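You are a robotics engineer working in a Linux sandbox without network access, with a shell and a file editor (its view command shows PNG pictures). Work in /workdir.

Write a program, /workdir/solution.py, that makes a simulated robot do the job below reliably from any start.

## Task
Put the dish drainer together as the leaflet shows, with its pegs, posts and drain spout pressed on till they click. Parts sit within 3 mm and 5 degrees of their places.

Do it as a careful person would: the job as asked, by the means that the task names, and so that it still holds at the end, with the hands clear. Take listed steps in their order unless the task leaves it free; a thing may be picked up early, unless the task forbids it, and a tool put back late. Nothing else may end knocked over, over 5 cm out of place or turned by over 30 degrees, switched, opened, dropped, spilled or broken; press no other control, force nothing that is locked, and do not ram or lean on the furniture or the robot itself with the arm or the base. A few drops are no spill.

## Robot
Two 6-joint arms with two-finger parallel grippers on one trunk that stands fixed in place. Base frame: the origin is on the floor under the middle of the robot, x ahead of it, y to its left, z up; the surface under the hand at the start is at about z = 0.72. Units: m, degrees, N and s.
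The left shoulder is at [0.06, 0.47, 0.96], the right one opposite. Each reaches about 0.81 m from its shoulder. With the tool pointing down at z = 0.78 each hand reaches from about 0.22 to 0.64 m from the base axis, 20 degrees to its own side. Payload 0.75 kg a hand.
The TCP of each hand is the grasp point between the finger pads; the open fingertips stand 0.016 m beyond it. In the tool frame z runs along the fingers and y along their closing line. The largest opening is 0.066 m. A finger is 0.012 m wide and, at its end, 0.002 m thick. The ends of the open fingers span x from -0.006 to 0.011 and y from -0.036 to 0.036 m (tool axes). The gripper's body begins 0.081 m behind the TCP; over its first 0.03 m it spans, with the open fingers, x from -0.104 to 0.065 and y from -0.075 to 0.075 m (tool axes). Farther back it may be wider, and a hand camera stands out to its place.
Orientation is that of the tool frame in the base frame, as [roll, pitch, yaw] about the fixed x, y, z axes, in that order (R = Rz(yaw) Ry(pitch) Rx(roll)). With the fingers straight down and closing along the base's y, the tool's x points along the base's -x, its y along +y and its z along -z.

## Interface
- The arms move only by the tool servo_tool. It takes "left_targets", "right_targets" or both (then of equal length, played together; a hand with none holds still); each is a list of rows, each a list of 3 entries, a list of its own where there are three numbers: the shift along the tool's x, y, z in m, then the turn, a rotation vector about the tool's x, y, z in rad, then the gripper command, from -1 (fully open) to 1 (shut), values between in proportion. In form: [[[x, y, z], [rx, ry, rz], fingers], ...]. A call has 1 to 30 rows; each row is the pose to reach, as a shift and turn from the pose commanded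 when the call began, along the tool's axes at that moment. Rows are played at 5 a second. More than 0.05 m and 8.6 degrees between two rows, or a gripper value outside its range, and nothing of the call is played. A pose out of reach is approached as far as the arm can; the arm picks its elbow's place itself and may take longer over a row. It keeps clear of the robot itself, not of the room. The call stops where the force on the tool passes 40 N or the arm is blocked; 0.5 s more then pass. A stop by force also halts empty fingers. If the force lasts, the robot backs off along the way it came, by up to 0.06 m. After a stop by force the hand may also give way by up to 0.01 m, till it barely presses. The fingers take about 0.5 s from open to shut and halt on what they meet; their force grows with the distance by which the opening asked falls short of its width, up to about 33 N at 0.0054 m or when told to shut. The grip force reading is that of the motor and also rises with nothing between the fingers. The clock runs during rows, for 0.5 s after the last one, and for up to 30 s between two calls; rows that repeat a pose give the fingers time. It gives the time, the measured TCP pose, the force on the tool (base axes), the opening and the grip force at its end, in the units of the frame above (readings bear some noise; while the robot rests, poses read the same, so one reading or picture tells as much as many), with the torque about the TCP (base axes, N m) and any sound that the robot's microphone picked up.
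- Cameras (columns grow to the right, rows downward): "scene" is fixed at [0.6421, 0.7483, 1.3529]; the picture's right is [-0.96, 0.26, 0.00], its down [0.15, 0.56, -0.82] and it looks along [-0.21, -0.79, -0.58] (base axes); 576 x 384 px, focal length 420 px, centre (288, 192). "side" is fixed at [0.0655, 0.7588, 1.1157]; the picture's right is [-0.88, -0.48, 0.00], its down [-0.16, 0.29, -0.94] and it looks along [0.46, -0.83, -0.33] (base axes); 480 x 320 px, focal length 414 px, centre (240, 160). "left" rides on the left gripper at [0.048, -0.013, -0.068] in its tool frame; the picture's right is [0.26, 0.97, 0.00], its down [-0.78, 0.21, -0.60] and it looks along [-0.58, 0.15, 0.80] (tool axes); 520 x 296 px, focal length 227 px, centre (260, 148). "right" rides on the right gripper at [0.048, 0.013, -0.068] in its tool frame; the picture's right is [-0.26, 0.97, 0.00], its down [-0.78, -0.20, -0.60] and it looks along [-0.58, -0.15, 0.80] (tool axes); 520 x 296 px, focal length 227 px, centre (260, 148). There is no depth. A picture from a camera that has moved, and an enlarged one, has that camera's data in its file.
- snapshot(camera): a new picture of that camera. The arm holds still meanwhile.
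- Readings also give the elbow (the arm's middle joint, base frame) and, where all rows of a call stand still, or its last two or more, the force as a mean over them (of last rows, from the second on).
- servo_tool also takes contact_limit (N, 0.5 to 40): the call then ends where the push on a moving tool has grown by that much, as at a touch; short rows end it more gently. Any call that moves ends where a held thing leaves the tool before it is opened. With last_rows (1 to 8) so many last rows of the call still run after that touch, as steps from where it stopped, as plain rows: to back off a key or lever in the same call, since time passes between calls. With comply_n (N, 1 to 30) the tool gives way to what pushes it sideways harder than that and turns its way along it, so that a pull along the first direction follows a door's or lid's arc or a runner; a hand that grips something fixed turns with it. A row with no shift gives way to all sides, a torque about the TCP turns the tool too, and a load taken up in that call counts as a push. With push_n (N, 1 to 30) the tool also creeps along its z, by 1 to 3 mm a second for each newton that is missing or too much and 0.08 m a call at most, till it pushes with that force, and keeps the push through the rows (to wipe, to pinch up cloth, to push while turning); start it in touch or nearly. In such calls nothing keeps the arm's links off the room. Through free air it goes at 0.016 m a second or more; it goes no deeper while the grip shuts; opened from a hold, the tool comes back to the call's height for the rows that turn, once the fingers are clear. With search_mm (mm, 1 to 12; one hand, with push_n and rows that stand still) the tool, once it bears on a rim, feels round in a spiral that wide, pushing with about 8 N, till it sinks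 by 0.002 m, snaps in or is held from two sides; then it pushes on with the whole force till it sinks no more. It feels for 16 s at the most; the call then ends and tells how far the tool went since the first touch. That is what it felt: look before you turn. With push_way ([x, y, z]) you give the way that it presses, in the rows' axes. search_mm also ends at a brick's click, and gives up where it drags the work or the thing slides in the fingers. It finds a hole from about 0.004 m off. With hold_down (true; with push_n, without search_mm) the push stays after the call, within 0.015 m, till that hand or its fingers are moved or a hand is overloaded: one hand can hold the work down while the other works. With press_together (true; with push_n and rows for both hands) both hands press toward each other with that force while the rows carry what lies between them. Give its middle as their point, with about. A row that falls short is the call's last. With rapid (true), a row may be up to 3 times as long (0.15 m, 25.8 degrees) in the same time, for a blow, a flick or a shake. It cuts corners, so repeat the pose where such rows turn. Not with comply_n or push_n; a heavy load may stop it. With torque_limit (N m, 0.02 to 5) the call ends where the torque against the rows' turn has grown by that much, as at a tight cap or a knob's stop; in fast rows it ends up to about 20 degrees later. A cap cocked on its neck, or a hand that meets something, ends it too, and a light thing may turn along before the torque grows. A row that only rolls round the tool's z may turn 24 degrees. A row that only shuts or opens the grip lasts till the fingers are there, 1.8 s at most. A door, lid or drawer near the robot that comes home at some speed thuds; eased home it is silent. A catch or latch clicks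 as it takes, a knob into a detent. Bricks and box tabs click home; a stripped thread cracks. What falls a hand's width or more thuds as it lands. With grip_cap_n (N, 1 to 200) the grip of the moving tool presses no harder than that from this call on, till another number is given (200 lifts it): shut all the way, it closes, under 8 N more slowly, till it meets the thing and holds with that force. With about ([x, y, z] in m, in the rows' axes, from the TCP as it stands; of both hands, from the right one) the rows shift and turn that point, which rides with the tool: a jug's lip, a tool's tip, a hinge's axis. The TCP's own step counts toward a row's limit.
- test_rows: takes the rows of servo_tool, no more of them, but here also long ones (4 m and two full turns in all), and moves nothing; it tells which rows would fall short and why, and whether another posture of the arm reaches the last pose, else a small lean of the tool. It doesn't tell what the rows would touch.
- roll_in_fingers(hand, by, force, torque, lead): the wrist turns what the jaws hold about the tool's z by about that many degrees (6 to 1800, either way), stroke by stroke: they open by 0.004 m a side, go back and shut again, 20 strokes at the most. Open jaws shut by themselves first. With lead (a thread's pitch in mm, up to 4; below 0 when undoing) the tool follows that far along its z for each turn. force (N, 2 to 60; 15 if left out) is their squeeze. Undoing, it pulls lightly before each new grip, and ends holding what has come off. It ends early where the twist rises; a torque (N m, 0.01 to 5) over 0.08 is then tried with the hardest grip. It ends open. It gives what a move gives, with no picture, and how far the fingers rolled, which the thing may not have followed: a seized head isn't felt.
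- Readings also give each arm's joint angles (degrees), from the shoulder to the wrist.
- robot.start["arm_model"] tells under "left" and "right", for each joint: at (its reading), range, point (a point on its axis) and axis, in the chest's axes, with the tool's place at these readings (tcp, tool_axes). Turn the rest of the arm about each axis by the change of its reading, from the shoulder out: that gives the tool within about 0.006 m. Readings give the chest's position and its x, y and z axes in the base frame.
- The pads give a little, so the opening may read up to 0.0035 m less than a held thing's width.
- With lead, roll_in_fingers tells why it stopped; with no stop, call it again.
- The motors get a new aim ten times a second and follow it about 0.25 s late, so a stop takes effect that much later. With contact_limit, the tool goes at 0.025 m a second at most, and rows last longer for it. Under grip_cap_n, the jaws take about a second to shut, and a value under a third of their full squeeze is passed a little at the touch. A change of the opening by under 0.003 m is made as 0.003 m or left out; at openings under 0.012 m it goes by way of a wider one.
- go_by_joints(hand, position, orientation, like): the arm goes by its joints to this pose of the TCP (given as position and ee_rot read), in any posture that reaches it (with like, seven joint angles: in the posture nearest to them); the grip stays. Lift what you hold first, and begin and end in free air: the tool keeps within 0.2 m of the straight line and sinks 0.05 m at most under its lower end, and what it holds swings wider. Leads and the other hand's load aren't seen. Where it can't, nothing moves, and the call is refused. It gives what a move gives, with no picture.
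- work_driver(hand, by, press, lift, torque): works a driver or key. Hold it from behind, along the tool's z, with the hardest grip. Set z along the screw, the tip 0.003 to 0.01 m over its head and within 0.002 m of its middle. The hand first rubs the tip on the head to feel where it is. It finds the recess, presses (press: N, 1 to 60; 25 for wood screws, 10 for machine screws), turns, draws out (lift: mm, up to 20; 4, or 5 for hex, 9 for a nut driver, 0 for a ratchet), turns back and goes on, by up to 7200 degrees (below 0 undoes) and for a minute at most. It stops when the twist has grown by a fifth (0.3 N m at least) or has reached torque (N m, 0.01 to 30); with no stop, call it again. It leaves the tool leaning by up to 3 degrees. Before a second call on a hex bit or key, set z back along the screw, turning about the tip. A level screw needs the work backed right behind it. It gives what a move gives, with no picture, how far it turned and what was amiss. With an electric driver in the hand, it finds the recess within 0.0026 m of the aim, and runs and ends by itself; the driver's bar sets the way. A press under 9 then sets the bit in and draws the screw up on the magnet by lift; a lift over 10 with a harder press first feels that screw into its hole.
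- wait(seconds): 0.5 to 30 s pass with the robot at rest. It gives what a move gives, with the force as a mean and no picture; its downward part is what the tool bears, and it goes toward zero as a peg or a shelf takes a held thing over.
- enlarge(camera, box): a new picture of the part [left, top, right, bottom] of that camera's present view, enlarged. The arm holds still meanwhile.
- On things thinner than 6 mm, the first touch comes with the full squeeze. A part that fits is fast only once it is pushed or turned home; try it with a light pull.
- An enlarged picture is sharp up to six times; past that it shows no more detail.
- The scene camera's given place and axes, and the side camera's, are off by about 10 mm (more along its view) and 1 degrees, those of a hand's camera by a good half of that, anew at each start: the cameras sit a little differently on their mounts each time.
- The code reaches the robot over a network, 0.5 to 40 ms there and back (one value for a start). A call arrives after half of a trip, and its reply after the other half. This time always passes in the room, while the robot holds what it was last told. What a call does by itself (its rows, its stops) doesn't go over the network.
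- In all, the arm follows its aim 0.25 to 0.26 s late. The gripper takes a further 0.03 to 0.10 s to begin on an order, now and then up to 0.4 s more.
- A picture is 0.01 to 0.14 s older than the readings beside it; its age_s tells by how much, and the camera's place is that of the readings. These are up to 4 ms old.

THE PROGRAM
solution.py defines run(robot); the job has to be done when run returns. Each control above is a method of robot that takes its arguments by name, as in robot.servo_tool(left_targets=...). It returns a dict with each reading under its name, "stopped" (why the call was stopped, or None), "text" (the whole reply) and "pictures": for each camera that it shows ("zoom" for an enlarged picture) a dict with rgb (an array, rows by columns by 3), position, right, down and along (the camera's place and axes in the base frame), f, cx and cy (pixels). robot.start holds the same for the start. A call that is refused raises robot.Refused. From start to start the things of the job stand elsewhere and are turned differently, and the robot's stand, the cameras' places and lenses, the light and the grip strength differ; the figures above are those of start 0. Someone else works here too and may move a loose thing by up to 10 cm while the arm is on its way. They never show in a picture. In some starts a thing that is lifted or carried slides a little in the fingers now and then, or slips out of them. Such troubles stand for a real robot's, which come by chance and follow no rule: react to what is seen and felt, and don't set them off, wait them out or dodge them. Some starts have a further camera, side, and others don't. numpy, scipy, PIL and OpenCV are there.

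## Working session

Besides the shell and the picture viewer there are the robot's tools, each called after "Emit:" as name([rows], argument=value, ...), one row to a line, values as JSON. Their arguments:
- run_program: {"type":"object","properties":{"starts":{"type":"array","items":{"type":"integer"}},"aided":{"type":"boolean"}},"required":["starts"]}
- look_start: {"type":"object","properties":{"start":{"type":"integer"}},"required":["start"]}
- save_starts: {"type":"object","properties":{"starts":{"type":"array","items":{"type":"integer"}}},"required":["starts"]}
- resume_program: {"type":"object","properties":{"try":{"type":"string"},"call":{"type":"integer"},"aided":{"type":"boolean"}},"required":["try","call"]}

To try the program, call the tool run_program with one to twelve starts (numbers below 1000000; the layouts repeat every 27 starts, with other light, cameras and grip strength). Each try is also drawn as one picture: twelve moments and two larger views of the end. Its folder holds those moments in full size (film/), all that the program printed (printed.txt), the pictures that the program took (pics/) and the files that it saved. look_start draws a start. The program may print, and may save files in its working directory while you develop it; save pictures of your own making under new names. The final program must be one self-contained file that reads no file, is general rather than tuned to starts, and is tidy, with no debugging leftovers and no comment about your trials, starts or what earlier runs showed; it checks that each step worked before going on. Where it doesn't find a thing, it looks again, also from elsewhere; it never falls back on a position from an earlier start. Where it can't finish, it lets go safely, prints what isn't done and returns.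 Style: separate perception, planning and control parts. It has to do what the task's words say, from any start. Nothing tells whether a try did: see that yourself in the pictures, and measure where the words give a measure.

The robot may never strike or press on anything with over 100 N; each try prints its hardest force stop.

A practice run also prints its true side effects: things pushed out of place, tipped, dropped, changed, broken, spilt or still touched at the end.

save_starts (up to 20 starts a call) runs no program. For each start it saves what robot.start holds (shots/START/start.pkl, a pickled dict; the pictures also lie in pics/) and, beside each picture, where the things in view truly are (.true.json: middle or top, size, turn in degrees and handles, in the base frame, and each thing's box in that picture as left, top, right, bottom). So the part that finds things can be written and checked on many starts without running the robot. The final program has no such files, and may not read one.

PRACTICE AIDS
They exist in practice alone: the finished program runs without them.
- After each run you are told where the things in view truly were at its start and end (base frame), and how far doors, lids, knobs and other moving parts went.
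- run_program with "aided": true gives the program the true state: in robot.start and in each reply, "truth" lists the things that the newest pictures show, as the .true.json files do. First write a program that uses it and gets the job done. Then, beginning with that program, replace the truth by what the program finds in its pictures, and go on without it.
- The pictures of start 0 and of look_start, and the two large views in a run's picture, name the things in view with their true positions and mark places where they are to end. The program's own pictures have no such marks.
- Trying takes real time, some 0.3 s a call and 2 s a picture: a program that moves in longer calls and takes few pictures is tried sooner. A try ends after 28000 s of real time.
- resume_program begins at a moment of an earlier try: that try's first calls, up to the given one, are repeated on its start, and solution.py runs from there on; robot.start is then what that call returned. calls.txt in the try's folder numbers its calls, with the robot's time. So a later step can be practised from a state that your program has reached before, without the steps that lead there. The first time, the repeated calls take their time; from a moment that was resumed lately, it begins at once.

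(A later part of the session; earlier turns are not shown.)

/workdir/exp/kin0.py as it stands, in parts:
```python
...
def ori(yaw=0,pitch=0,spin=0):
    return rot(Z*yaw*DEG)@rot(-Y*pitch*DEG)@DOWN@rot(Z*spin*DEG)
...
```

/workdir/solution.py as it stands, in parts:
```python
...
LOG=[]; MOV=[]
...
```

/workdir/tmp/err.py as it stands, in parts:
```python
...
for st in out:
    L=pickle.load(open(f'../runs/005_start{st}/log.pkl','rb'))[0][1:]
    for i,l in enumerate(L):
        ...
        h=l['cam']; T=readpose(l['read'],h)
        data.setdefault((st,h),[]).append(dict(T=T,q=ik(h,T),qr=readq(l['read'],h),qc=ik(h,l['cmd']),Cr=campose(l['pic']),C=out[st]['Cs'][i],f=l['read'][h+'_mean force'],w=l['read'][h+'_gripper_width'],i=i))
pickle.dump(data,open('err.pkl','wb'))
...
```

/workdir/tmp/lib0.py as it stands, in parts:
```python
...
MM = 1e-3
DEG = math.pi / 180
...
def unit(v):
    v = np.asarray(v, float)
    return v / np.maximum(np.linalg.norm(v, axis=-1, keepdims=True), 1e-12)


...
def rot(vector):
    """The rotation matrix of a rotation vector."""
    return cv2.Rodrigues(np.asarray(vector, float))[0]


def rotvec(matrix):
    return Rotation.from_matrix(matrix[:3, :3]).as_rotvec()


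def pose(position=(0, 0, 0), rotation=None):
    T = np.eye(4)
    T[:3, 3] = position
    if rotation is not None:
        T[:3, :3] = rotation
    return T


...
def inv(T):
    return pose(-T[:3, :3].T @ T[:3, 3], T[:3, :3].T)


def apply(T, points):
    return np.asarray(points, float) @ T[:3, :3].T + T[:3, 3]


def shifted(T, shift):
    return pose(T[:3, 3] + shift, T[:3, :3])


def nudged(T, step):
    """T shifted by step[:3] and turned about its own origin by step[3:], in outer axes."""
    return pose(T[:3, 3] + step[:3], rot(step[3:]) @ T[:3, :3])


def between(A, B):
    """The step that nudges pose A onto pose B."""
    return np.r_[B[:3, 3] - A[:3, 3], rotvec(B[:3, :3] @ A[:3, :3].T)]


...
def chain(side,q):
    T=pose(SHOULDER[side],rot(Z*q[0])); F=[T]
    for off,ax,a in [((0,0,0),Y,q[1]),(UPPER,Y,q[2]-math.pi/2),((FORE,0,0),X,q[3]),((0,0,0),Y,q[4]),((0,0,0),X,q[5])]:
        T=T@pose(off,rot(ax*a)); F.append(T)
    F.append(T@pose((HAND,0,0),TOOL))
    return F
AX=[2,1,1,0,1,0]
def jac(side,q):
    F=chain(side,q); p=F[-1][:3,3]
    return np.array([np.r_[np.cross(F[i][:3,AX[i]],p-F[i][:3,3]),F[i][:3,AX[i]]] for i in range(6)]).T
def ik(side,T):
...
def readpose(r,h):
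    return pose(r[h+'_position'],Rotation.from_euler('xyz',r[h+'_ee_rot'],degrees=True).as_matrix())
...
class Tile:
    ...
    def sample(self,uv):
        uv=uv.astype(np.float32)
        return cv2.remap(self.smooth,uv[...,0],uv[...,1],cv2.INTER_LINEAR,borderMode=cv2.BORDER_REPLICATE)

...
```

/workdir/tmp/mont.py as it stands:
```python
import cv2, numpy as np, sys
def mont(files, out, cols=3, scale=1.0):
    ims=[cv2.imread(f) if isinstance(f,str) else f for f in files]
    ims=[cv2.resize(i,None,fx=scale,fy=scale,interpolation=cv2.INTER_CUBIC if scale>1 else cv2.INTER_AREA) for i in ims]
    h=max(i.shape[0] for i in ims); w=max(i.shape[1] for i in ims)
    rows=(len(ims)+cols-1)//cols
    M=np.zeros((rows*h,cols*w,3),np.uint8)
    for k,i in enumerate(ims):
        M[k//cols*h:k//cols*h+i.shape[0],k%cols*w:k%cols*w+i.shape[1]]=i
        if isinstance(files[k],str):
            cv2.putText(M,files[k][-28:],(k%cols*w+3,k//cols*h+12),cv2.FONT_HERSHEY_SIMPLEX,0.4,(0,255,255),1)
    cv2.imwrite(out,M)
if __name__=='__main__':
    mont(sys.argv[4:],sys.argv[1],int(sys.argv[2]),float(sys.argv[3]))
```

```bash
cd /workdir/tmp; cat > err2.py <<'E'
from lib0 import *
import pickle,sys
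np.set_printoptions(precision=2,suppress=True,linewidth=220)
data=pickle.load(open('err.pkl','rb'))
def grav(h,q):
    F=chain(h,q); ms=[(1,(0.02,0,0.2),0.79),(2,(0.1,0,0),0.32),(3,(-0.05,0,0),0.41),(5,(0.1,0,0.02),0.9)]
    tau=np.zeros(6)
    for k,c,m in ms:
        p=apply(F[k],c)
        for i in range(k+1): tau[i]+=F[i][:3,AX[i]]@np.cross(p-F[i][:3,3],-Z*m*9.81)
    return tau
def fit(name,A,y,lam=1e-4,show=True):
    A=np.vstack(A); y=np.concatenate(y); G=np.linalg.inv(A.T@A+lam*np.eye(A.shape[1])); x=G@A.T@y; r=(y-A@x).reshape(-1,3)
    H=A@G@A.T; loo=np.array([np.linalg.solve(np.eye(3)-H[3*i:3*i+3,3*i:3*i+3],r[i]) for i in range(len(r))])
    print('  ',name,'rms',r.std(0),'loo',loo.std(0),x if show else ''); return x,r
for k,D in data.items():
    h=k[1]; print(k)
    M0=np.array([0.048,0.013 if h=='right' else -0.013,-0.068])
    Mr=Rotation.from_matrix([(inv(d['T'])@d['Cr'])[:3,:3] for d in D]).mean().as_matrix(); print(rotvec(Mr)/DEG)
    for d in D:
        e=between(d['T'],d['C']@inv(pose(M0,Mr))); d['ep']=e[:3]*1000; d['er']=rotvec(d['C'][:3,:3]@d['Cr'][:3,:3].T)/DEG; d['J']=jac(h,d['q']); d['R']=d['T'][:3,:3]; d['g']=grav(h,d['q'])
        d['s']=np.clip((d['qc']-d['q'])/DEG/0.3,-1,1)
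        d['cp']=(d['Cr'][:3,3]-apply(d['T'],M0))*1000
    er=[d['er'] for d in D]; ep=[d['ep'] for d in D]
    fit('campos',[np.c_[np.eye(3),d['R']] for d in D],[d['cp'] for d in D])
    fit('rot off',[np.c_[d['J'][3:],d['R'][:,:2]] for d in D],er)
    fit('rot off+g',[np.c_[d['J'][3:],d['R'][:,:2],(d['J'][3:]*d['g'])[:,1:]] for d in D],er)
    fit('rot off+s',[np.c_[d['J'][3:],d['R'][:,:2],(d['J'][3:]*d['s'])] for d in D],er)
    fit('rot off+sg',[np.c_[d['J'][3:],d['R'][:,:2],(d['J'][3:]*d['g'])[:,1:2],(d['J'][3:]*np.tanh(d['g']/0.05))[:,3:]] for d in D],er)
    fit('pos c+m',[np.c_[np.eye(3),d['R']] for d in D],ep)
    fit('pos J+m',[np.c_[d['J'][:3,:5]*17.45,d['R']] for d in D],ep)
    fit('pos J+m+c',[np.c_[d['J'][:3,:5]*17.45,d['R'],np.eye(3)] for d in D],ep)
E
python3 err2.py
```

```text
(2, 'right')
[-25.66 -33.43 100.77]
   campos rms [0.19 0.12 0.14] loo [0.21 0.13 0.15] [ 0.41 -1.07 -0.25 -0.56 -0.41  0.47]
   rot off rms [0.03 0.07 0.04] loo [0.04 0.08 0.04] [-0.29  0.07  0.07  1.27  0.44 -0.32 -0.16 -0.3 ]
   rot off+g rms [0.03 0.06 0.04] loo [0.04 0.08 0.04] [-0.29  0.04  0.04  1.27  0.49 -0.32 -0.16 -0.32  0.01  0.    0.2  -0.17 -0.25]
   rot off+s rms [0.04 0.06 0.04] loo [0.05 0.09 0.05] [-0.28  0.07  0.07  1.28  0.45 -0.31 -0.16 -0.29  0.01  0.01  0.03 -0.02  0.03  0.  ]
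   rot off+sg rms [0.03 0.06 0.04] loo [0.06 0.09 0.04] [-0.29  0.03  0.03  1.26  0.5  -0.32 -0.17 -0.31  0.01  0.02 -0.06 -0.01]
   pos c+m rms [0.61 0.62 0.57] loo [0.69 0.69 0.61] [ 0.94 -2.96 -0.61 -0.98 -3.37  1.74]
   pos J+m rms [0.33 0.39 0.36] loo [0.4  0.44 0.41] [-0.6  -0.13  0.2   0.94  0.17 -0.89 -4.03  2.27]
   pos J+m+c rms [0.26 0.15 0.27] loo [0.32 0.18 0.31] [-0.38 -0.24  0.31  0.97  0.43 -0.69 -3.69  1.78  2.68 -0.48 -0.69]
(2, 'left')
[-31.22 -24.02  72.44]
   campos rms [0.14 0.18 0.19] loo [0.16 0.22 0.2 ] [ 0.98 -0.22 -0.1  -0.43  0.33 -0.07]
   rot off rms [0.07 0.07 0.06] loo [0.08 0.08 0.06] [-0.29  0.25  0.25  2.86 -0.02  2.23  0.06 -0.53]
   rot off+g rms [0.06 0.06 0.05] loo [0.08 0.07 0.06] [-0.32  0.15  0.15  2.88 -0.06  2.19  0.07 -0.48  0.06 -0.06 -0.39  0.08  0.69]
   rot off+s rms [0.06 0.06 0.05] loo [0.08 0.08 0.07] [-0.29  0.26  0.26  2.9  -0.05  2.24  0.06 -0.53  0.   -0.01 -0.07 -0.05 -0.08  0.02]
   rot off+sg rms [0.06 0.05 0.06] loo [0.08 0.06 0.07] [-0.35  0.04  0.04  2.88 -0.93  2.16  0.07 -0.48  0.05 -0.08  0.91  0.03]
   pos c+m rms [0.86 0.77 0.87] loo [0.97 0.85 0.93] [ 0.24 -2.58 -4.03 -1.82 -0.43 -5.54]
   pos J+m rms [0.53 0.26 0.83] loo [0.64 0.3  0.9 ] [-0.73  0.45 -0.23  1.9  -0.24 -2.18 -0.82 -4.12]
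   pos J+m+c rms [0.32 0.33 0.68] loo [0.42 0.46 0.77] [-0.53  0.5   0.02  1.82  0.01 -1.64 -0.46 -5.45  0.47 -3.34  0.85]
(1, 'right')
[-25.69 -33.4  100.72]
   campos rms [0.14 0.19 0.12] loo [0.16 0.22 0.14] [ 0.96 -0.69 -0.49 -0.47 -0.44  0.3 ]
   rot off rms [0.06 0.05 0.07] loo [0.06 0.06 0.08] [ 0.15 -0.38 -0.38  0.9   2.53  3.09 -0.38 -0.28]
   rot off+g rms [0.05 0.04 0.07] loo [0.07 0.06 0.08] [ 0.14 -0.05 -0.05  0.9   2.46  3.08 -0.38 -0.27  0.03 -0.2   0.    0.1  -0.4 ]
   rot off+s rms [0.05 0.05 0.07] loo [0.07 0.07 0.08] [ 0.14 -0.38 -0.38  0.89  2.52  3.08 -0.37 -0.28 -0.01  0.04  0.04  0.02  0.04 -0.02]
   rot off+sg rms [0.05 0.05 0.07] loo [0.06 0.06 0.08] [ 0.16 -0.41 -0.41  0.9   2.8   3.1  -0.38 -0.27  0.01 -0.01 -0.29 -0.02]
   pos c+m rms [0.78 0.69 1.12] loo [0.87 0.81 1.19] [ 2.73 -5.43  1.11 -5.64  2.68 -1.11]
   pos J+m rms [0.48 0.79 0.62] loo [0.56 0.93 0.69] [-0.36  0.09 -0.43 -0.4   1.71 -5.85  1.79 -1.6 ]
   pos J+m+c rms [0.19 0.26 0.43] loo [0.24 0.32 0.49] [ 0.01 -0.07 -0.41  0.32  2.21 -5.54  2.33 -2.11  5.96 -0.91 -1.32]
(1, 'left')
[-31.21 -23.95  72.39]
   campos rms [0.11 0.12 0.19] loo [0.13 0.14 0.21] [ 1.04  0.32  0.01 -0.48  0.39  0.06]
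   rot off rms [0.04 0.05 0.03] loo [0.05 0.06 0.03] [ 0.7  -0.08 -0.08 -2.18 -1.   -0.89 -0.15 -0.55]
   rot off+g rms [0.04 0.05 0.03] loo [0.06 0.06 0.04] [ 0.71 -0.03 -0.03 -2.19 -0.99 -0.88 -0.16 -0.55  0.   -0.03  0.04 -0.09 -0.  ]
   rot off+s rms [0.03 0.06 0.03] loo [0.04 0.07 0.04] [ 0.71 -0.09 -0.09 -2.19 -0.99 -0.87 -0.16 -0.55 -0.02  0.01  0.02  0.    0.02 -0.01]
   rot off+sg rms [0.04 0.05 0.03] loo [0.06 0.06 0.04] [ 0.69 -0.09 -0.09 -2.19 -0.97 -0.89 -0.17 -0.55 -0.   -0.   -0.04  0.  ]
   pos c+m rms [1.6  1.19 1.18] loo [1.85 1.31 1.26] [-1.58 -4.66  0.64 -8.33  2.82  7.1 ]
   pos J+m rms [0.45 0.98 0.75] loo [0.54 1.11 0.84] [ 0.52  0.07 -0.04 -2.51 -0.82 -8.23  1.62  6.3 ]
   pos J+m+c rms [0.2  0.2  0.24] loo [0.25 0.24 0.29] [ 0.87  0.22 -0.4  -2.41 -1.24 -8.75  2.69  7.92 -5.33  0.64  0.62]
```

```bash
cd /workdir/tmp
cat > fing.py <<'E'
from lib0 import *
from scipy.optimize import least_squares
np.set_printoptions(precision=2,suppress=True,linewidth=220)
Mr=rot(np.array([-25.67,-33.42,100.75])*DEG)
def ray(x,y):
    u,v=300+x/1.8,150+(y-540)/1.8
    return Mr@np.array([(u-520)/453.7,(v-296)/453.7,1])
w=33.1
for n,a,b in [('A',(263,682),(558,609)),('B',(293,752),(567,690)),('D',(247,830),(617,748))]:
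    ra,rb=ray(*a),ray(*b)
    t=np.linalg.lstsq(np.c_[-ra,rb],[0,w,0],rcond=None)[0]
    print(n,ra*t[0]+[48,13,-68],rb*t[1]+[48,13,-68])
    if n=='A': ya,yb=(ra*t[0])[1],(rb*t[1])[1]
for n,a,b in [('-x',(272,1078),(727,1078)),('+x',(0,1010),(885,880))]:
    ra,rb=ray(*a),ray(*b); print(n,ra*ya/ra[1]+[48,13,-68],rb*yb/rb[1]+[48,13,-68])
na=np.cross(ray(255,684),ray(0,848))*[1,-1,1]; nb=np.cross(ray(572,607),ray(899,672))
d=np.cross(na,nb); print(d/d[2]*-1)
E
python3 fing.py; python3 - <<'E'
import cv2,numpy as np,pickle
from mont import mont
ims=[]
for s in range(12):
    for h in ('left','right'):
        im=cv2.imread(f'../shots/{s}/pics/000_{h}.png'); ims.append(im)
mont(ims,'a.png',4,0.8)
E
```

```text
A [  9.59 -12.6   13.26] [ 9.76 20.5  13.34]
B [ -0.94 -12.86  14.69] [-0.94 20.24 14.69]
D [  7.09 -11.74 -10.49] [  7.32  21.36 -10.33]
-x [ -7.48 -12.6  -26.32] [  6.34  20.5  -41.41]
+x [ 23.31 -12.6  -43.31] [ 33.16  20.5  -54.22]
[ 0.22  0.39 -1.  ]
```

View /workdir/tmp/a.png

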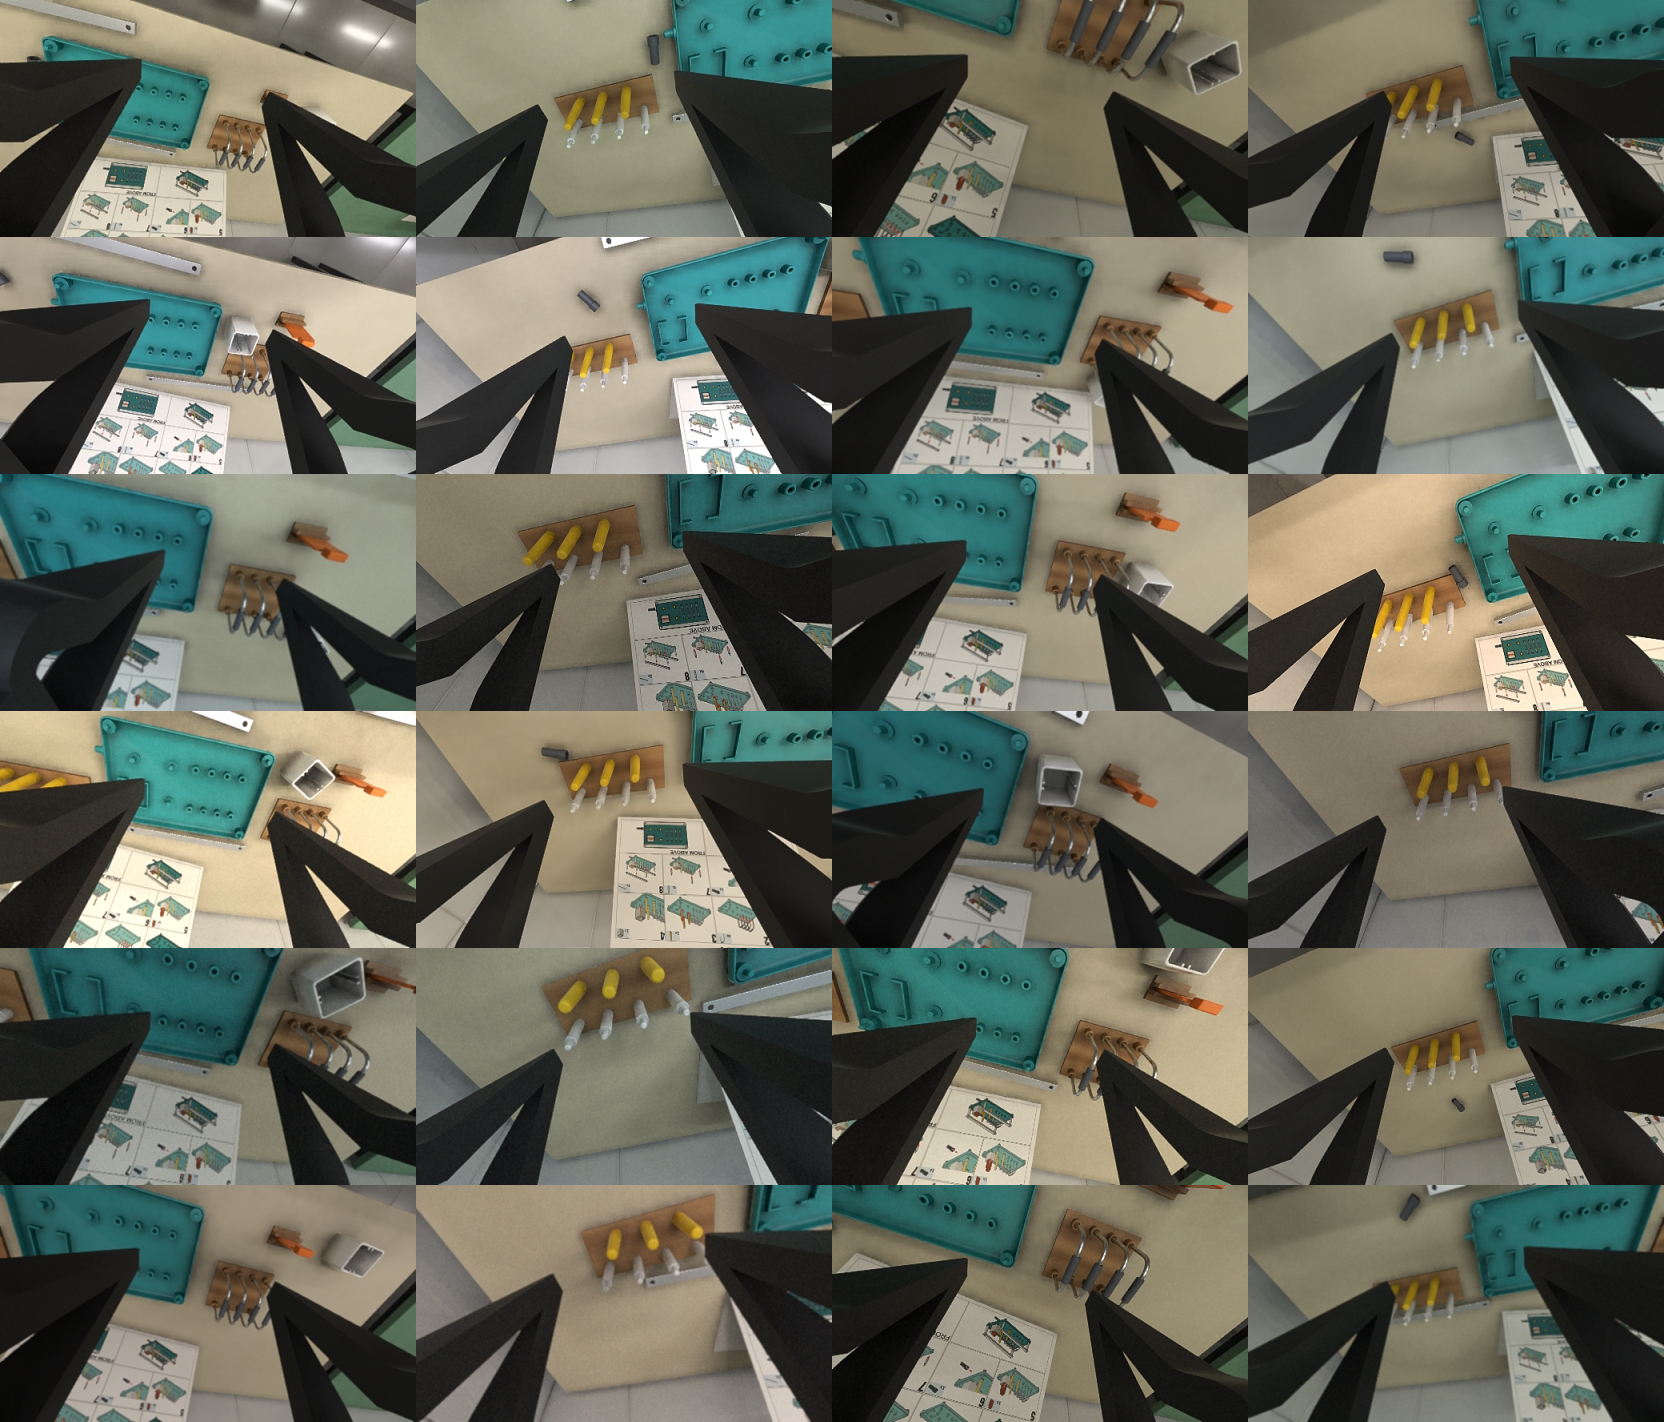

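```bash
cd /workdir/tmp; cat > fing2.py <<'E'
from lib0 import *
from scipy.optimize import least_squares
from mont import mont
import pickle
np.set_printoptions(precision=2,suppress=True,linewidth=220)
MN={'right':pose([.0475,.0126,-.0677],rot(np.array([-25.67,-33.42,100.75])*DEG)),'left':pose([.0475,-.0126,-.0677],rot(np.array([-31.21,-23.98,72.41])*DEG))}
data=pickle.load(open('err.pkl','rb'))
kin={}
for k,D in data.items():
    h=k[1]
    def res(x):
        r=[between(shifted(chain(h,d['q']+x[:6]*DEG)[-1],x[12:15]*MM)@nudged(MN[h],np.r_[x[6:9]*MM,x[9:12]*DEG]),d['C'])/np.array([.3*MM]*3+[.06*DEG]*3) for d in D]
        return np.r_[np.concatenate(r),x/np.array([1,1,1,3,3,3,5,5,5,.5,.5,.5,5,5,5])]
    s=least_squares(res,np.zeros(15),loss='soft_l1'); kin[k]=s.x
    print(k,s.x,s.fun[:-15].reshape(-1,6).std(0))
keys=list(data); ims=[]
for st in (2,1):
    L=pickle.load(open(f'../runs/005_start{st}/log.pkl','rb'))[0][1:]
    for l in L:
        w=l['read'][l['cam']+'_gripper_width']
        if w>0.01: ims.append((keys.index((st,l['cam'])),w*1000,Tile(l['pic']['rgb'],453.72,520,296)))
        if w>0.01: ims[-1][2].smooth=ims[-1][2].smooth.max(2)
def lines(p):
    A=np.array([p[0],0,p[1]]);B=np.array([p[2],0,p[3]]);C=np.array([p[4],p[5],p[1]])
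    return [(A,B,6),(B,B+np.array([p[6],p[10],-1])*36,14),(C,C+np.array([p[7],p[8],-1])*50,20),(A,A+np.array([p[9],p[10],-1])*45,14)]
def pts(x,k,w):
    C=nudged(MN[keys[k][1]],x[12+6*k:18+6*k]*np.array([MM]*3+[DEG]*3)); P=[];T=[];use=[]
    for s in (1,-1):
        out=s*C[1,3]*1000-w/2
        for j,(a,b,n) in enumerate(lines(x)):
            q=a+((np.arange(n)+1)/(n+1))[:,None]*(b-a); P.append((q+[0,w/2+x[11],0])*[1,s,1]*MM); T.append(np.tile(unit(b-a)*[1,s,1],(n,1)))
            use+=[[out<-2,out<-2,True,out>2][j]]*n
    L=apply(inv(C),np.vstack(P)); n=unit(np.cross(L,np.vstack(T)@C[:3,:3])[:,:2])
    return L[:,:2]/L[:,2:]*453.72+[519.5,295.5],n,np.array(use)
x=np.r_[9,15.1,-1.6,16.4,9,1.5,-0.16,0.22,0.39,0.23,0,0,np.concatenate([kin[k][6:12] for k in keys])]; x0=x.copy()
for R in (20,12,5,3,3):
    obs=[]
    for k,w,t in ims:
        uv,n,use=pts(x,k,w); s=np.arange(-R,R+.01,0.25)
        pr=t.sample(uv[:,None]+s[None,:,None]*n[:,None]); g=np.abs(pr[:,8:]-pr[:,:-8])*(np.minimum(pr[:,8:],pr[:,:-8])<110); j=g.argmax(1)
        obs.append((uv+n*s[4:-4][j][:,None],n,use&(g.max(1)>25)))
    def res(x):
        return np.r_[np.concatenate([np.sum((pts(x,k,w)[0]-o)*n,1)[u] for (k,w,t),(o,n,u) in zip(ims,obs)]),(x-x0)[12:]/np.tile([.5,.5,.5,.05,.05,.5],4)*0.5]
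    s=least_squares(res,x,loss='cauchy',f_scale=max(R/5,0.5)); x=s.x; print(R,np.median(np.abs(s.fun)),x[:12].round(3).tolist())
print(x[12:].reshape(4,6)); print((x-x0)[12:].reshape(4,6))
o=[]
for k,w,t in [ims[i] for i in (0,3,17,48)]:
    im=t.rgb[:,:,::-1].copy(); uv,n,use=pts(x,k,w)
    for p,u in zip(uv,use): cv2.circle(im,tuple(np.round(p).astype(int)),1,(0,255,0) if u else (0,0,255),-1)
    o.append(im)
mont(o,'a.png',2,0.9)
E
python3 fing2.py; python3 - <<'E'
from lib0 import *
import pickle
np.set_printoptions(precision=2,suppress=True,linewidth=220)
data=pickle.load(open('err.pkl','rb'))
for k,D in data.items():
    q=np.array([d['qc'] for d in D]); lead=np.array([d['qc']-d['q'] for d in D])[1:]/DEG; dq=np.diff(q,axis=0)/DEG
    print(k,'hi',np.array([np.median(lead[dq[:,j]>5,j]) for j in range(6)]),'lo',np.array([np.median(lead[dq[:,j]<-5,j]) for j in range(6)]),'sd',np.array([np.std(lead[dq[:,j]>5,j]) for j in range(6)]))
for st in (2,1):
    M=pickle.load(open(f'../runs/005_start{st}/log.pkl','rb'))[1]
    for h in ('right','left'):
        A=[];y=[]
        for m in M:
            if m['h']!=h: continue
            T=readpose(m['read'],h); q=ik(h,T); lead=ik(h,m['cmd'])-q; Ji=np.linalg.inv(jac(h,q).T)
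            A.append(np.c_[-Ji*lead,Ji][:3]); y.append(m['read'][h+'_ft_force'])
        A=np.vstack(A);y=np.concatenate(y); x=np.linalg.lstsq(A,y,rcond=None)[0]; print(st,h,x,(y-A@x).reshape(-1,3).std(0))
E
```

```text
(2, 'right') [-0.43 -0.24  0.33  1.19  0.49 -0.41  0.16 -3.51  1.57 -0.21 -0.28  0.01  3.16 -0.48 -0.6 ] [1.1  0.67 0.92 0.69 1.16 0.62]
(2, 'left') [-0.63  0.56 -0.08  2.91 -0.08  1.84 -0.45 -0.41 -5.99  0.01 -0.53  0.05 -1.52 -4.51  0.01] [1.46 1.69 2.91 1.35 1.8  1.22]
(1, 'right') [ 0.02 -0.11 -0.5   0.92  2.31  2.9  -4.47  2.74 -2.29 -0.43 -0.25  0.03  7.65 -1.94 -2.11] [1.12 1.01 1.41 1.12 0.74 1.46]
(1, 'left') [ 0.78  0.25 -0.43 -2.17 -1.03 -0.81 -7.71  1.71  7.97 -0.12 -0.51 -0.02 -5.06  0.35  0.36] [0.98 0.9  1.22 0.84 0.95 0.64]
20 0.28383622073203796 [7.885, 15.378, -1.19, 15.159, 8.617, 1.932, -0.304, 0.203, 0.435, 0.321, 0.072, -0.117]
12 0.2840227115658093 [9.035, 14.967, -1.18, 15.482, 8.644, 2.182, -0.335, 0.203, 0.437, 0.067, 0.089, -0.104]
5 0.2371080524229163 [6.679, 15.422, -1.228, 15.496, 8.578, 2.089, -0.35, 0.202, 0.437, -0.029, 0.096, -0.098]
3 0.2349911341847372 [3.796, 15.519, -1.268, 15.547, 8.558, 2.127, -0.356, 0.202, 0.436, -0.05, 0.099, -0.095]
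3 0.244483302448599 [0.346, 15.556, -1.265, 15.556, 8.55, 2.125, -0.358, 0.203, 0.435, -0.02, 0.1, -0.098]
[[ 0.41 -3.82  1.39 -0.22 -0.29 -0.06]
 [-0.52 -0.5  -4.5   0.08 -0.51  0.55]
 [-4.65  2.84 -2.33 -0.38 -0.31  0.42]
 [-7.69  2.02  7.97 -0.14 -0.49  0.21]]
[[ 0.25 -0.3  -0.18 -0.01 -0.01 -0.07]
 [-0.07 -0.09  1.49  0.08  0.02  0.51]
 [-0.18  0.1  -0.04  0.05 -0.06  0.39]
 [ 0.03  0.31 -0.   -0.02  0.02  0.24]]
(2, 'right') hi [ 0.15  0.26  0.3   0.01 -0.13  0.29] lo [-0.28 -0.99 -0.39  0.21 -0.3  -0.45] sd [0.13 0.21 0.19 0.32 0.33 0.25]
(2, 'left') hi [ 0.19  0.26  0.29  0.33 -0.2  -0.15] lo [-0.24 -0.9  -0.03  0.48  0.01 -0.33] sd [0.12 0.19 0.23 0.17 0.22 0.28]
(1, 'right') hi [0.06 0.39 0.39 0.21 0.09 0.31] lo [-0.18 -0.85 -0.39  0.03 -0.11 -0.25] sd [0.28 0.26 0.27 0.12 0.14 0.44]
(1, 'left') hi [ 0.25  0.21  0.31 -0.69  0.02  0.56] lo [ 0.1  -0.52 -0.54 -1.12 -0.18  0.32] sd [0.1  0.23 0.27 0.65 0.25 0.65]
2 right [ 19.35 114.47  79.27  24.95 -48.96 -15.87   1.23  -0.52   0.48  -1.13   0.2   -1.23] [2.57 2.12 1.1 ]
2 left [  27.33  123.98   90.38   68.16 -116.26  -29.43    2.83   -0.53   -0.55   -0.86   -0.86   -2.87] [1.99 2.06 1.45]
1 right [ 25.07 115.59  70.2   91.39 -92.28 -32.26  -0.47  -0.32  -0.21  -0.11  -0.25   0.34] [2.06 2.62 1.32]
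1 left [-15.38 110.27  86.75 -54.61  -3.04  20.35   2.28  -0.14  -0.    -1.4   -0.17  -2.32] [2.86 2.09 1.03]
```

View /workdir/tmp/a.png

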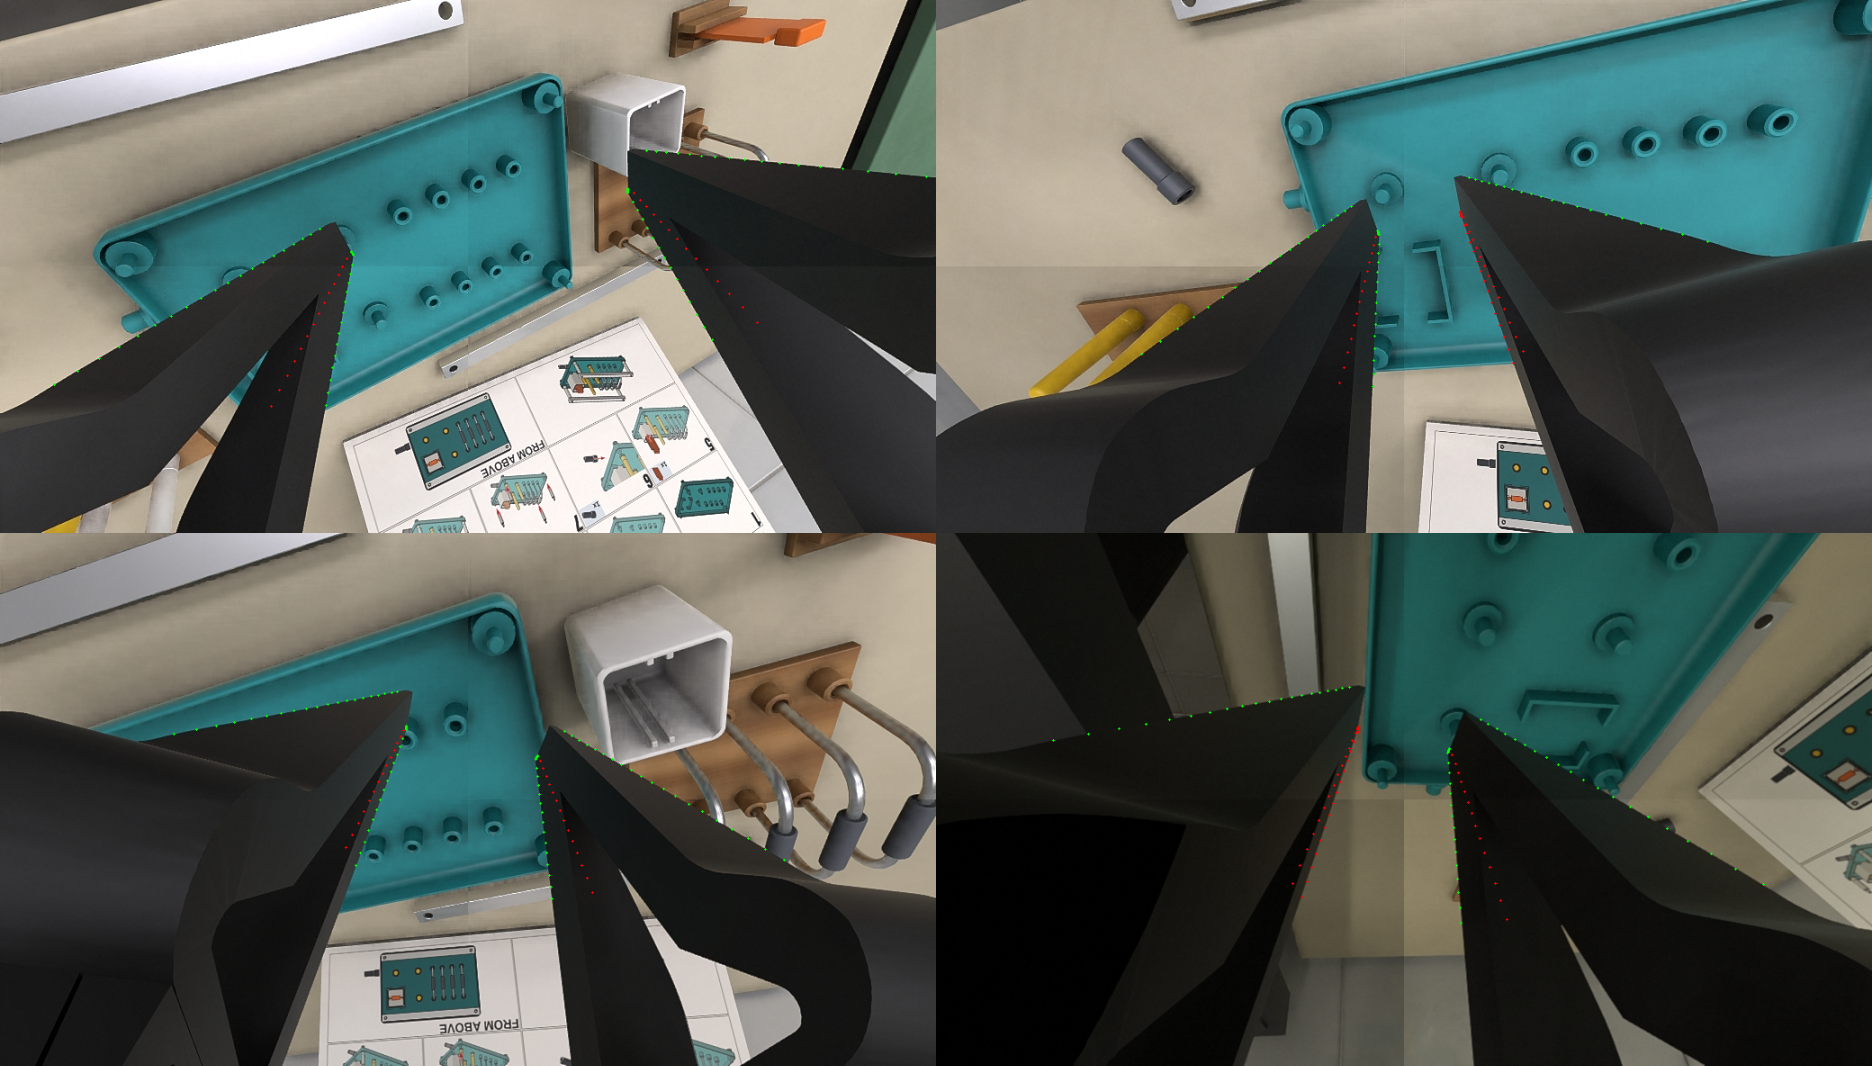

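```bash
cd /workdir/tmp
python3 - <<'E'
from lib0 import *
import json,pickle
from scipy.optimize import least_squares
np.set_printoptions(precision=2,suppress=True,linewidth=220)
for s in range(27):
    T={}
    for c in ['scene','left','right','side']:
        for t in json.load(open(f'../shots/{s}/pics/000_{c}.true.json'))['things']: T[(t['name'],tuple(t['centre']))]=t
    d=[t for t in T.values() if 'divider' in t['name']][0]['centre']; c=np.array([d[0]+0.09,d[1]-0.33])
    print(s,c,' '.join(f"{t['name'].split()[-1]}({(t['centre'][0]-c[0])*1000:.0f},{(t['centre'][1]-c[1])*1000:.0f},{t['yaw']:.0f})" for t in T.values() if t['name'].split()[-1] in('cup','rail','spout')))
MN={'right':pose([.0475,.0126,-.0677],rot(np.array([-25.67,-33.42,100.75])*DEG)),'left':pose([.0475,-.0126,-.0677],rot(np.array([-31.21,-23.98,72.41])*DEG))}
data=pickle.load(open('err.pkl','rb'))
for mode in ('tilt','linear','posJ'):
  for k,D in data.items():
    h=k[1]
    def res(x):
        r=[]
        for d in D:
            T=chain(h,d['q']+x[:6]*DEG)[-1]; p=T[:3,3]-[.45,0,.9]
            if mode=='tilt': T=nudged(T,np.r_[np.cross(x[15:18]*DEG/10,p),x[15:18]*DEG/10])
            if mode=='linear': T=shifted(T,x[15:24].reshape(3,3)@p*MM)
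            if mode=='posJ': T=shifted(T,jac(h,d['q'])[:3,:5]@x[15:20]*DEG/10)
            r.append(between(shifted(T,x[12:15]*MM)@nudged(MN[h],np.r_[x[6:9]*MM,x[9:12]*DEG]),d['C'])/np.array([.3*MM]*3+[.06*DEG]*3))
        return np.r_[np.concatenate(r),x/np.array([1,1,1,3,3,3,5,5,5,.5,.5,.5,5,5,5]+[10]*9)]
    s=least_squares(res,np.zeros(24),loss='soft_l1')
    print(mode,k,s.x[6:9],s.x[15:].round(0),s.fun[:-24].reshape(-1,6).std(0))
E
```

```text
0 [ 0.49 -0.05] cup(-67,440,16) rail(-149,-164,-87) rail(147,-27,-93) spout(-21,-198,-5)
1 [0.39 0.1 ] cup(53,429,-126) rail(-145,16,-90) rail(138,-168,91) spout(203,-256,37)
2 [ 0.49 -0.05] cup(-50,213,2) rail(-166,-57,-93) rail(165,159,-91) spout(-79,-277,-149)
3 [0.44 0.  ] cup(150,285,-110) rail(-145,-47,-94) rail(157,-20,-92) spout(-84,-360,-108)
4 [ 0.44 -0.05] cup(124,427,-40) rail(-163,22,-87) rail(158,-72,-83) spout(-64,-244,-55)
5 [0.44 0.05] cup(33,395,92) rail(-146,73,-88) rail(173,-1,-83) spout(32,-200,-167)
6 [0.39 0.05] cup(-81,225,65) rail(-154,-56,-96) rail(147,23,-91) spout(6,-428,-108)
7 [ 0.49 -0.05] cup(-60,216,-76) rail(-156,70,-92) rail(165,216,101) spout(-49,-213,-114)
8 [ 0.39 -0.05] cup(-66,234,-45) rail(-161,-59,-91) rail(141,-38,-92) spout(-43,-334,-107)
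9 [0.44 0.  ] cup(-146,292,2) rail(-157,10,-87) rail(142,61,-92) spout(271,-333,-164)
10 [ 0.44 -0.05] cup(-99,459,-4) rail(-150,-58,-93) rail(151,-182,-91) spout(-60,-262,-95)
11 [0.39 0.1 ] cup(-158,269,17) rail(-143,-71,-89) rail(144,-304,92) spout(-119,-273,-53)
12 [0.44 0.05] cup(-88,425,-86) rail(-146,0,-84) rail(151,-8,-97) spout(-93,-235,-101)
13 [0.44 0.  ] cup(-83,421,164) rail(-145,39,-85) rail(146,-71,-90) spout(219,-213,55)
14 [ 0.54 -0.05] cup(-74,241,-72) rail(-156,3,-91) rail(148,-185,-88) spout(-17,-218,-110)
15 [0.44 0.05] cup(-17,398,-80) rail(-145,14,-91) rail(157,-62,-90) spout(-32,-274,-2)
16 [ 0.49 -0.05] cup(-108,220,27) rail(-167,11,-90) rail(154,-203,-91) spout(-38,-212,94)
17 [ 0.49 -0.05] cup(154,331,-177) rail(-150,-3,-95) rail(155,-83,-90) spout(-144,-273,7)
18 [0.49 0.05] cup(-157,239,-173) rail(-172,27,-83) rail(152,31,-89) spout(189,-349,-49)
19 [ 0.44 -0.1 ] cup(-68,224,-88) rail(-165,-67,-92) rail(143,-19,-92) spout(-26,-343,3)
20 [0.44 0.  ] cup(-58,243,-68) rail(-146,14,85) rail(137,-66,-92) spout(264,-340,-44)
21 [0.49 0.05] cup(-76,209,-82) rail(-151,-95,89) rail(141,36,-89) spout(-44,-211,19)
22 [0.44 0.  ] cup(-120,221,-53) rail(-157,6,-88) rail(163,58,-81) spout(151,-200,-106)
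23 [0.54 0.1 ] cup(-74,446,-169) rail(-158,-113,-87) rail(150,53,-83) spout(-116,-353,-3)
24 [0.44 0.  ] cup(177,342,-48) rail(-160,67,-87) rail(149,-18,-84) spout(143,-351,-180)
25 [ 0.39 -0.05] cup(-72,232,69) rail(-162,129,88) rail(145,51,-91) spout(-25,-334,-138)
26 [ 0.49 -0.1 ] cup(-81,222,94) rail(-148,-135,95) rail(154,-40,-88) spout(32,-198,10)
tilt (2, 'right') [ 0.15 -3.56  1.52] [1. 1. 1. 0. 0. 0. 0. 0. 0.] [1.1  0.58 0.71 0.63 1.16 0.55]
tilt (2, 'left') [-0.59 -0.97 -5.49] [ 0. -7. -1.  0.  0.  0.  0.  0.  0.] [1.07 0.94 0.92 0.73 1.06 0.74]
tilt (1, 'right') [-4.66  2.68 -2.36] [0. 5. 3. 0. 0. 0. 0. 0. 0.] [0.76 0.81 0.57 0.66 0.63 0.59]
tilt (1, 'left') [-7.73  1.8   7.95] [-2. -0.  4.  0.  0.  0.  0.  0.  0.] [1.   0.86 0.87 0.73 0.94 0.65]
linear (2, 'right') [ 0.11 -3.56  1.41] [ 1.  1.  1.  1.  1. -3. -0.  2. -1.] [1.12 0.52 0.77 0.67 1.17 0.61]
linear (2, 'left') [-0.82 -1.07 -4.97] [ 5. 10. -7. -7.  0. -4.  6.  8. -4.] [0.94 0.96 1.06 1.42 1.33 1.22]
linear (1, 'right') [-4.57  2.55 -2.78] [-3.  7.  4. -0.  2. -5. -6.  5. -4.] [0.8  0.7  0.48 1.09 0.71 1.42]
linear (1, 'left') [-7.73  1.75  7.96] [ 2. -2. -2.  0. -1.  6.  2. -4. -4.] [0.81 0.79 0.71 0.83 0.95 0.62]
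posJ (2, 'right') [ 0.1  -3.5   1.57] [ 0. -2.  1. -2. -0.  0.  0.  0.  0.] [1.08 0.55 0.88 0.64 1.19 0.62]
posJ (2, 'left') [-0.61 -0.63 -5.38] [ -2.   1.  -2. -11.   2.   0.   0.   0.   0.] [1.15 1.18 2.29 1.67 1.11 1.21]
posJ (1, 'right') [-4.61  2.68 -2.36] [-2.  3.  2. -5. -4.  0.  0.  0.  0.] [0.69 0.94 1.38 1.07 0.72 1.42]
posJ (1, 'left') [-7.76  1.78  8.18] [ 1.  1. -3. -1. -1.  0.  0.  0.  0.] [0.88 0.9  0.95 0.83 0.94 0.62]
```

```bash
cd /workdir
cat > exp/steps.py <<'E'
import pickle
np.set_printoptions(precision=2,suppress=True,linewidth=200)
def run(robot):
    st={'r':robot.start}; LOG=[]
    cmd={h:ik(h,readpose(robot.start,h)) for h in ('left','right')}
    def play(h,qs,g=-1,tag='',**kw):
        C=inv(chain(h,cmd[h])[-1]); rows=[]
        for q in qs:
            d=C@chain(h,q)[-1]; rows.append([list(d[:3,3]),list(rotvec(d)),g])
        r=robot.servo_tool(**{h+'_targets':rows},**kw); cmd[h]=qs[-1]
        LOG.append((tag,h,cmd[h],ik(h,readpose(r,h)),r[h+'_ft_force'],r[h+'_ft_torque'],r['time']))
        if r['stopped'] or 'short' in r['text']: print(r['stopped'],r['text'])
    def go(h,q,tag='go'):
        n=int(np.abs(q-cmd[h]).max()/DEG/3)+1
        play(h,[cmd[h]+(q-cmd[h])*k/n for k in range(1,n+1)],tag=tag)
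    def wait(h,s):
        r=robot.wait(seconds=s); LOG.append(('wait',h,cmd[h],ik(h,readpose(r,h)),r[h+'_ft_force'],r[h+'_ft_torque'],r['time']))
    go('left',ik('left',pose([0.35,0.45,1.0],ori())))
    h='right'; q0=ik(h,pose([0.48,-0.1,0.92],ori(40,15)))
    go(h,q0)
    for s in (0.5,0.5,1,2,4,8): wait(h,s)
    for k in list(range(1,31))+list(range(29,-11,-1)): play(h,[q0+k*0.08*DEG],tag='step')
    for s in (0.5,0.5,1,2,4): wait(h,s)
    for a in (3,0,3,0,-3,0,-3,0): go(h,q0+a*DEG,'jump')
    for a in (3,0,3,0,-3,0,-3,0):
        q=q0+a*DEG; play(h,[cmd[h]+(q-cmd[h])*k for k in (.3,.6,.8,.92,1)],tag='ease')
    rng=np.random.default_rng(1)
    for k in range(8):
        q=q0+rng.normal(0,0.4,6)*DEG; b=np.array([.3,.7,.5,.4,.4,.4])*DEG
        play(h,[q+b*a for a in (1.8,-1.7,1.55,-1.4,1.3,-1.2,1.1,-1,.9,-.8,.6,-.4,0)],tag='dither')
    pickle.dump(LOG,open('log.pkl','wb'))
    go('right',ik('right',pose([0.42,-0.07,0.95],ori(90,60,0))))
    go('left',ik('left',pose([0.42,0.20,1.0],ori(-90,50,0))))
    robot.snapshot(camera='left');robot.snapshot(camera='scene')
    for y in (0.12,0.06,0.03,0.0,-0.02,-0.04,-0.06):
        T=pose([0.42,y,0.95],ori(-90,60,0))
        d=inv(chain('left',cmd['left'])[-1])@T
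        print(y,robot.test_rows(left_targets=[[list(d[:3,3]),list(rotvec(d)),-1]])['text'])
E
cat src/a_geom.py exp/kin0.py exp/steps.py > solution.py
```

```text
(no output)
```

Emit:
run_program(starts=[3], aided=true)

```text
start 3: the program crashed; ended at 134 s after 108 calls; force stops 0; side effects: none; picture: runs/006_start3/film.png
truly, at the start (base frame, m): plate hoop middle [0.49, 0.33, 0.775], turned -90.0 degrees; plate hoop middle [0.49, 0.298, 0.775], turned -90.0 degrees; plate hoop middle [0.49, 0.266, 0.775], turned -90.0 degrees; plate hoop middle [0.49, 0.234, 0.775], turned -90.0 degrees; cutlery cup middle [0.59, 0.285, 0.757], turned -110.0 degrees; orange divider middle [0.35, 0.33, 0.774], turned -90.0 degrees; side rail middle [0.295, -0.047, 0.726], turned -94.0 degrees; side rail middle [0.597, -0.02, 0.726], turned -92.0 degrees; yellow tumbler peg middle [0.484, -0.268, 0.778], turned -90.0 degrees; yellow tumbler peg middle [0.484, -0.32, 0.778], turned -90.0 degrees; yellow tumbler peg middle [0.484, -0.372, 0.778], turned -90.0 degrees; white corner post middle [0.536, -0.242, 0.772], turned -90.0 degrees; white corner post middle [0.536, -0.294, 0.772], turned -90.0 degrees; white corner post middle [0.536, -0.346, 0.772], turned -90.0 degrees; white corner post middle [0.536, -0.398, 0.772], turned -90.0 degrees; grey drain spout middle [0.356, -0.36, 0.73], turned -108.0 degrees
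truly, at the end (base frame, m): plate hoop middle [0.49, 0.33, 0.775], turned -90.0 degrees; plate hoop middle [0.49, 0.298, 0.775], turned -90.0 degrees; plate hoop middle [0.49, 0.266, 0.775], turned -90.0 degrees; plate hoop middle [0.49, 0.234, 0.775], turned -90.0 degrees; cutlery cup middle [0.59, 0.285, 0.757], turned -110.0 degrees; orange divider middle [0.35, 0.33, 0.774], turned -90.0 degrees; side rail middle [0.295, -0.047, 0.726], turned -94.0 degrees; side rail middle [0.597, -0.02, 0.726], turned -92.0 degrees; yellow tumbler peg middle [0.484, -0.268, 0.778], turned -90.0 degrees; yellow tumbler peg middle [0.484, -0.32, 0.778], turned -90.0 degrees; yellow tumbler peg middle [0.484, -0.372, 0.778], turned -90.0 degrees; white corner post middle [0.536, -0.242, 0.772], turned -90.0 degrees; white corner post middle [0.536, -0.294, 0.772], turned -90.0 degrees; white corner post middle [0.536, -0.346, 0.772], turned -90.0 degrees; white corner post middle [0.536, -0.398, 0.772], turned -90.0 degrees; grey drain spout middle [0.356, -0.36, 0.73], turned -108.0 degrees
Traceback (most recent call last):
  File "solution.py", line 162, in run
    go('right',ik('right',pose([0.42,-0.07,0.95],ori(90,60,0))))
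    ~~^^^^^^^^^^^^^^^^^^^^^^^^^^^^^^^^^^^^^^^^^^^^^^^^^^^^^^^^^^
  File "solution.py", line 145, in go
    play(h,[cmd[h]+(q-cmd[h])*k/n for k in range(1,n+1)],tag=tag)
    ~~~~^^^^^^^^^^^^^^^^^^^^^^^^^^^^^^^^^^^^^^^^^^^^^^^^^^^^^^^^^
  File "solution.py", line 140, in play
    r=robot.servo_tool(**{h+'_targets':rows},**kw); cmd[h]=qs[-1]
Refused: the rows must be a list of 1 to 30 entries
```

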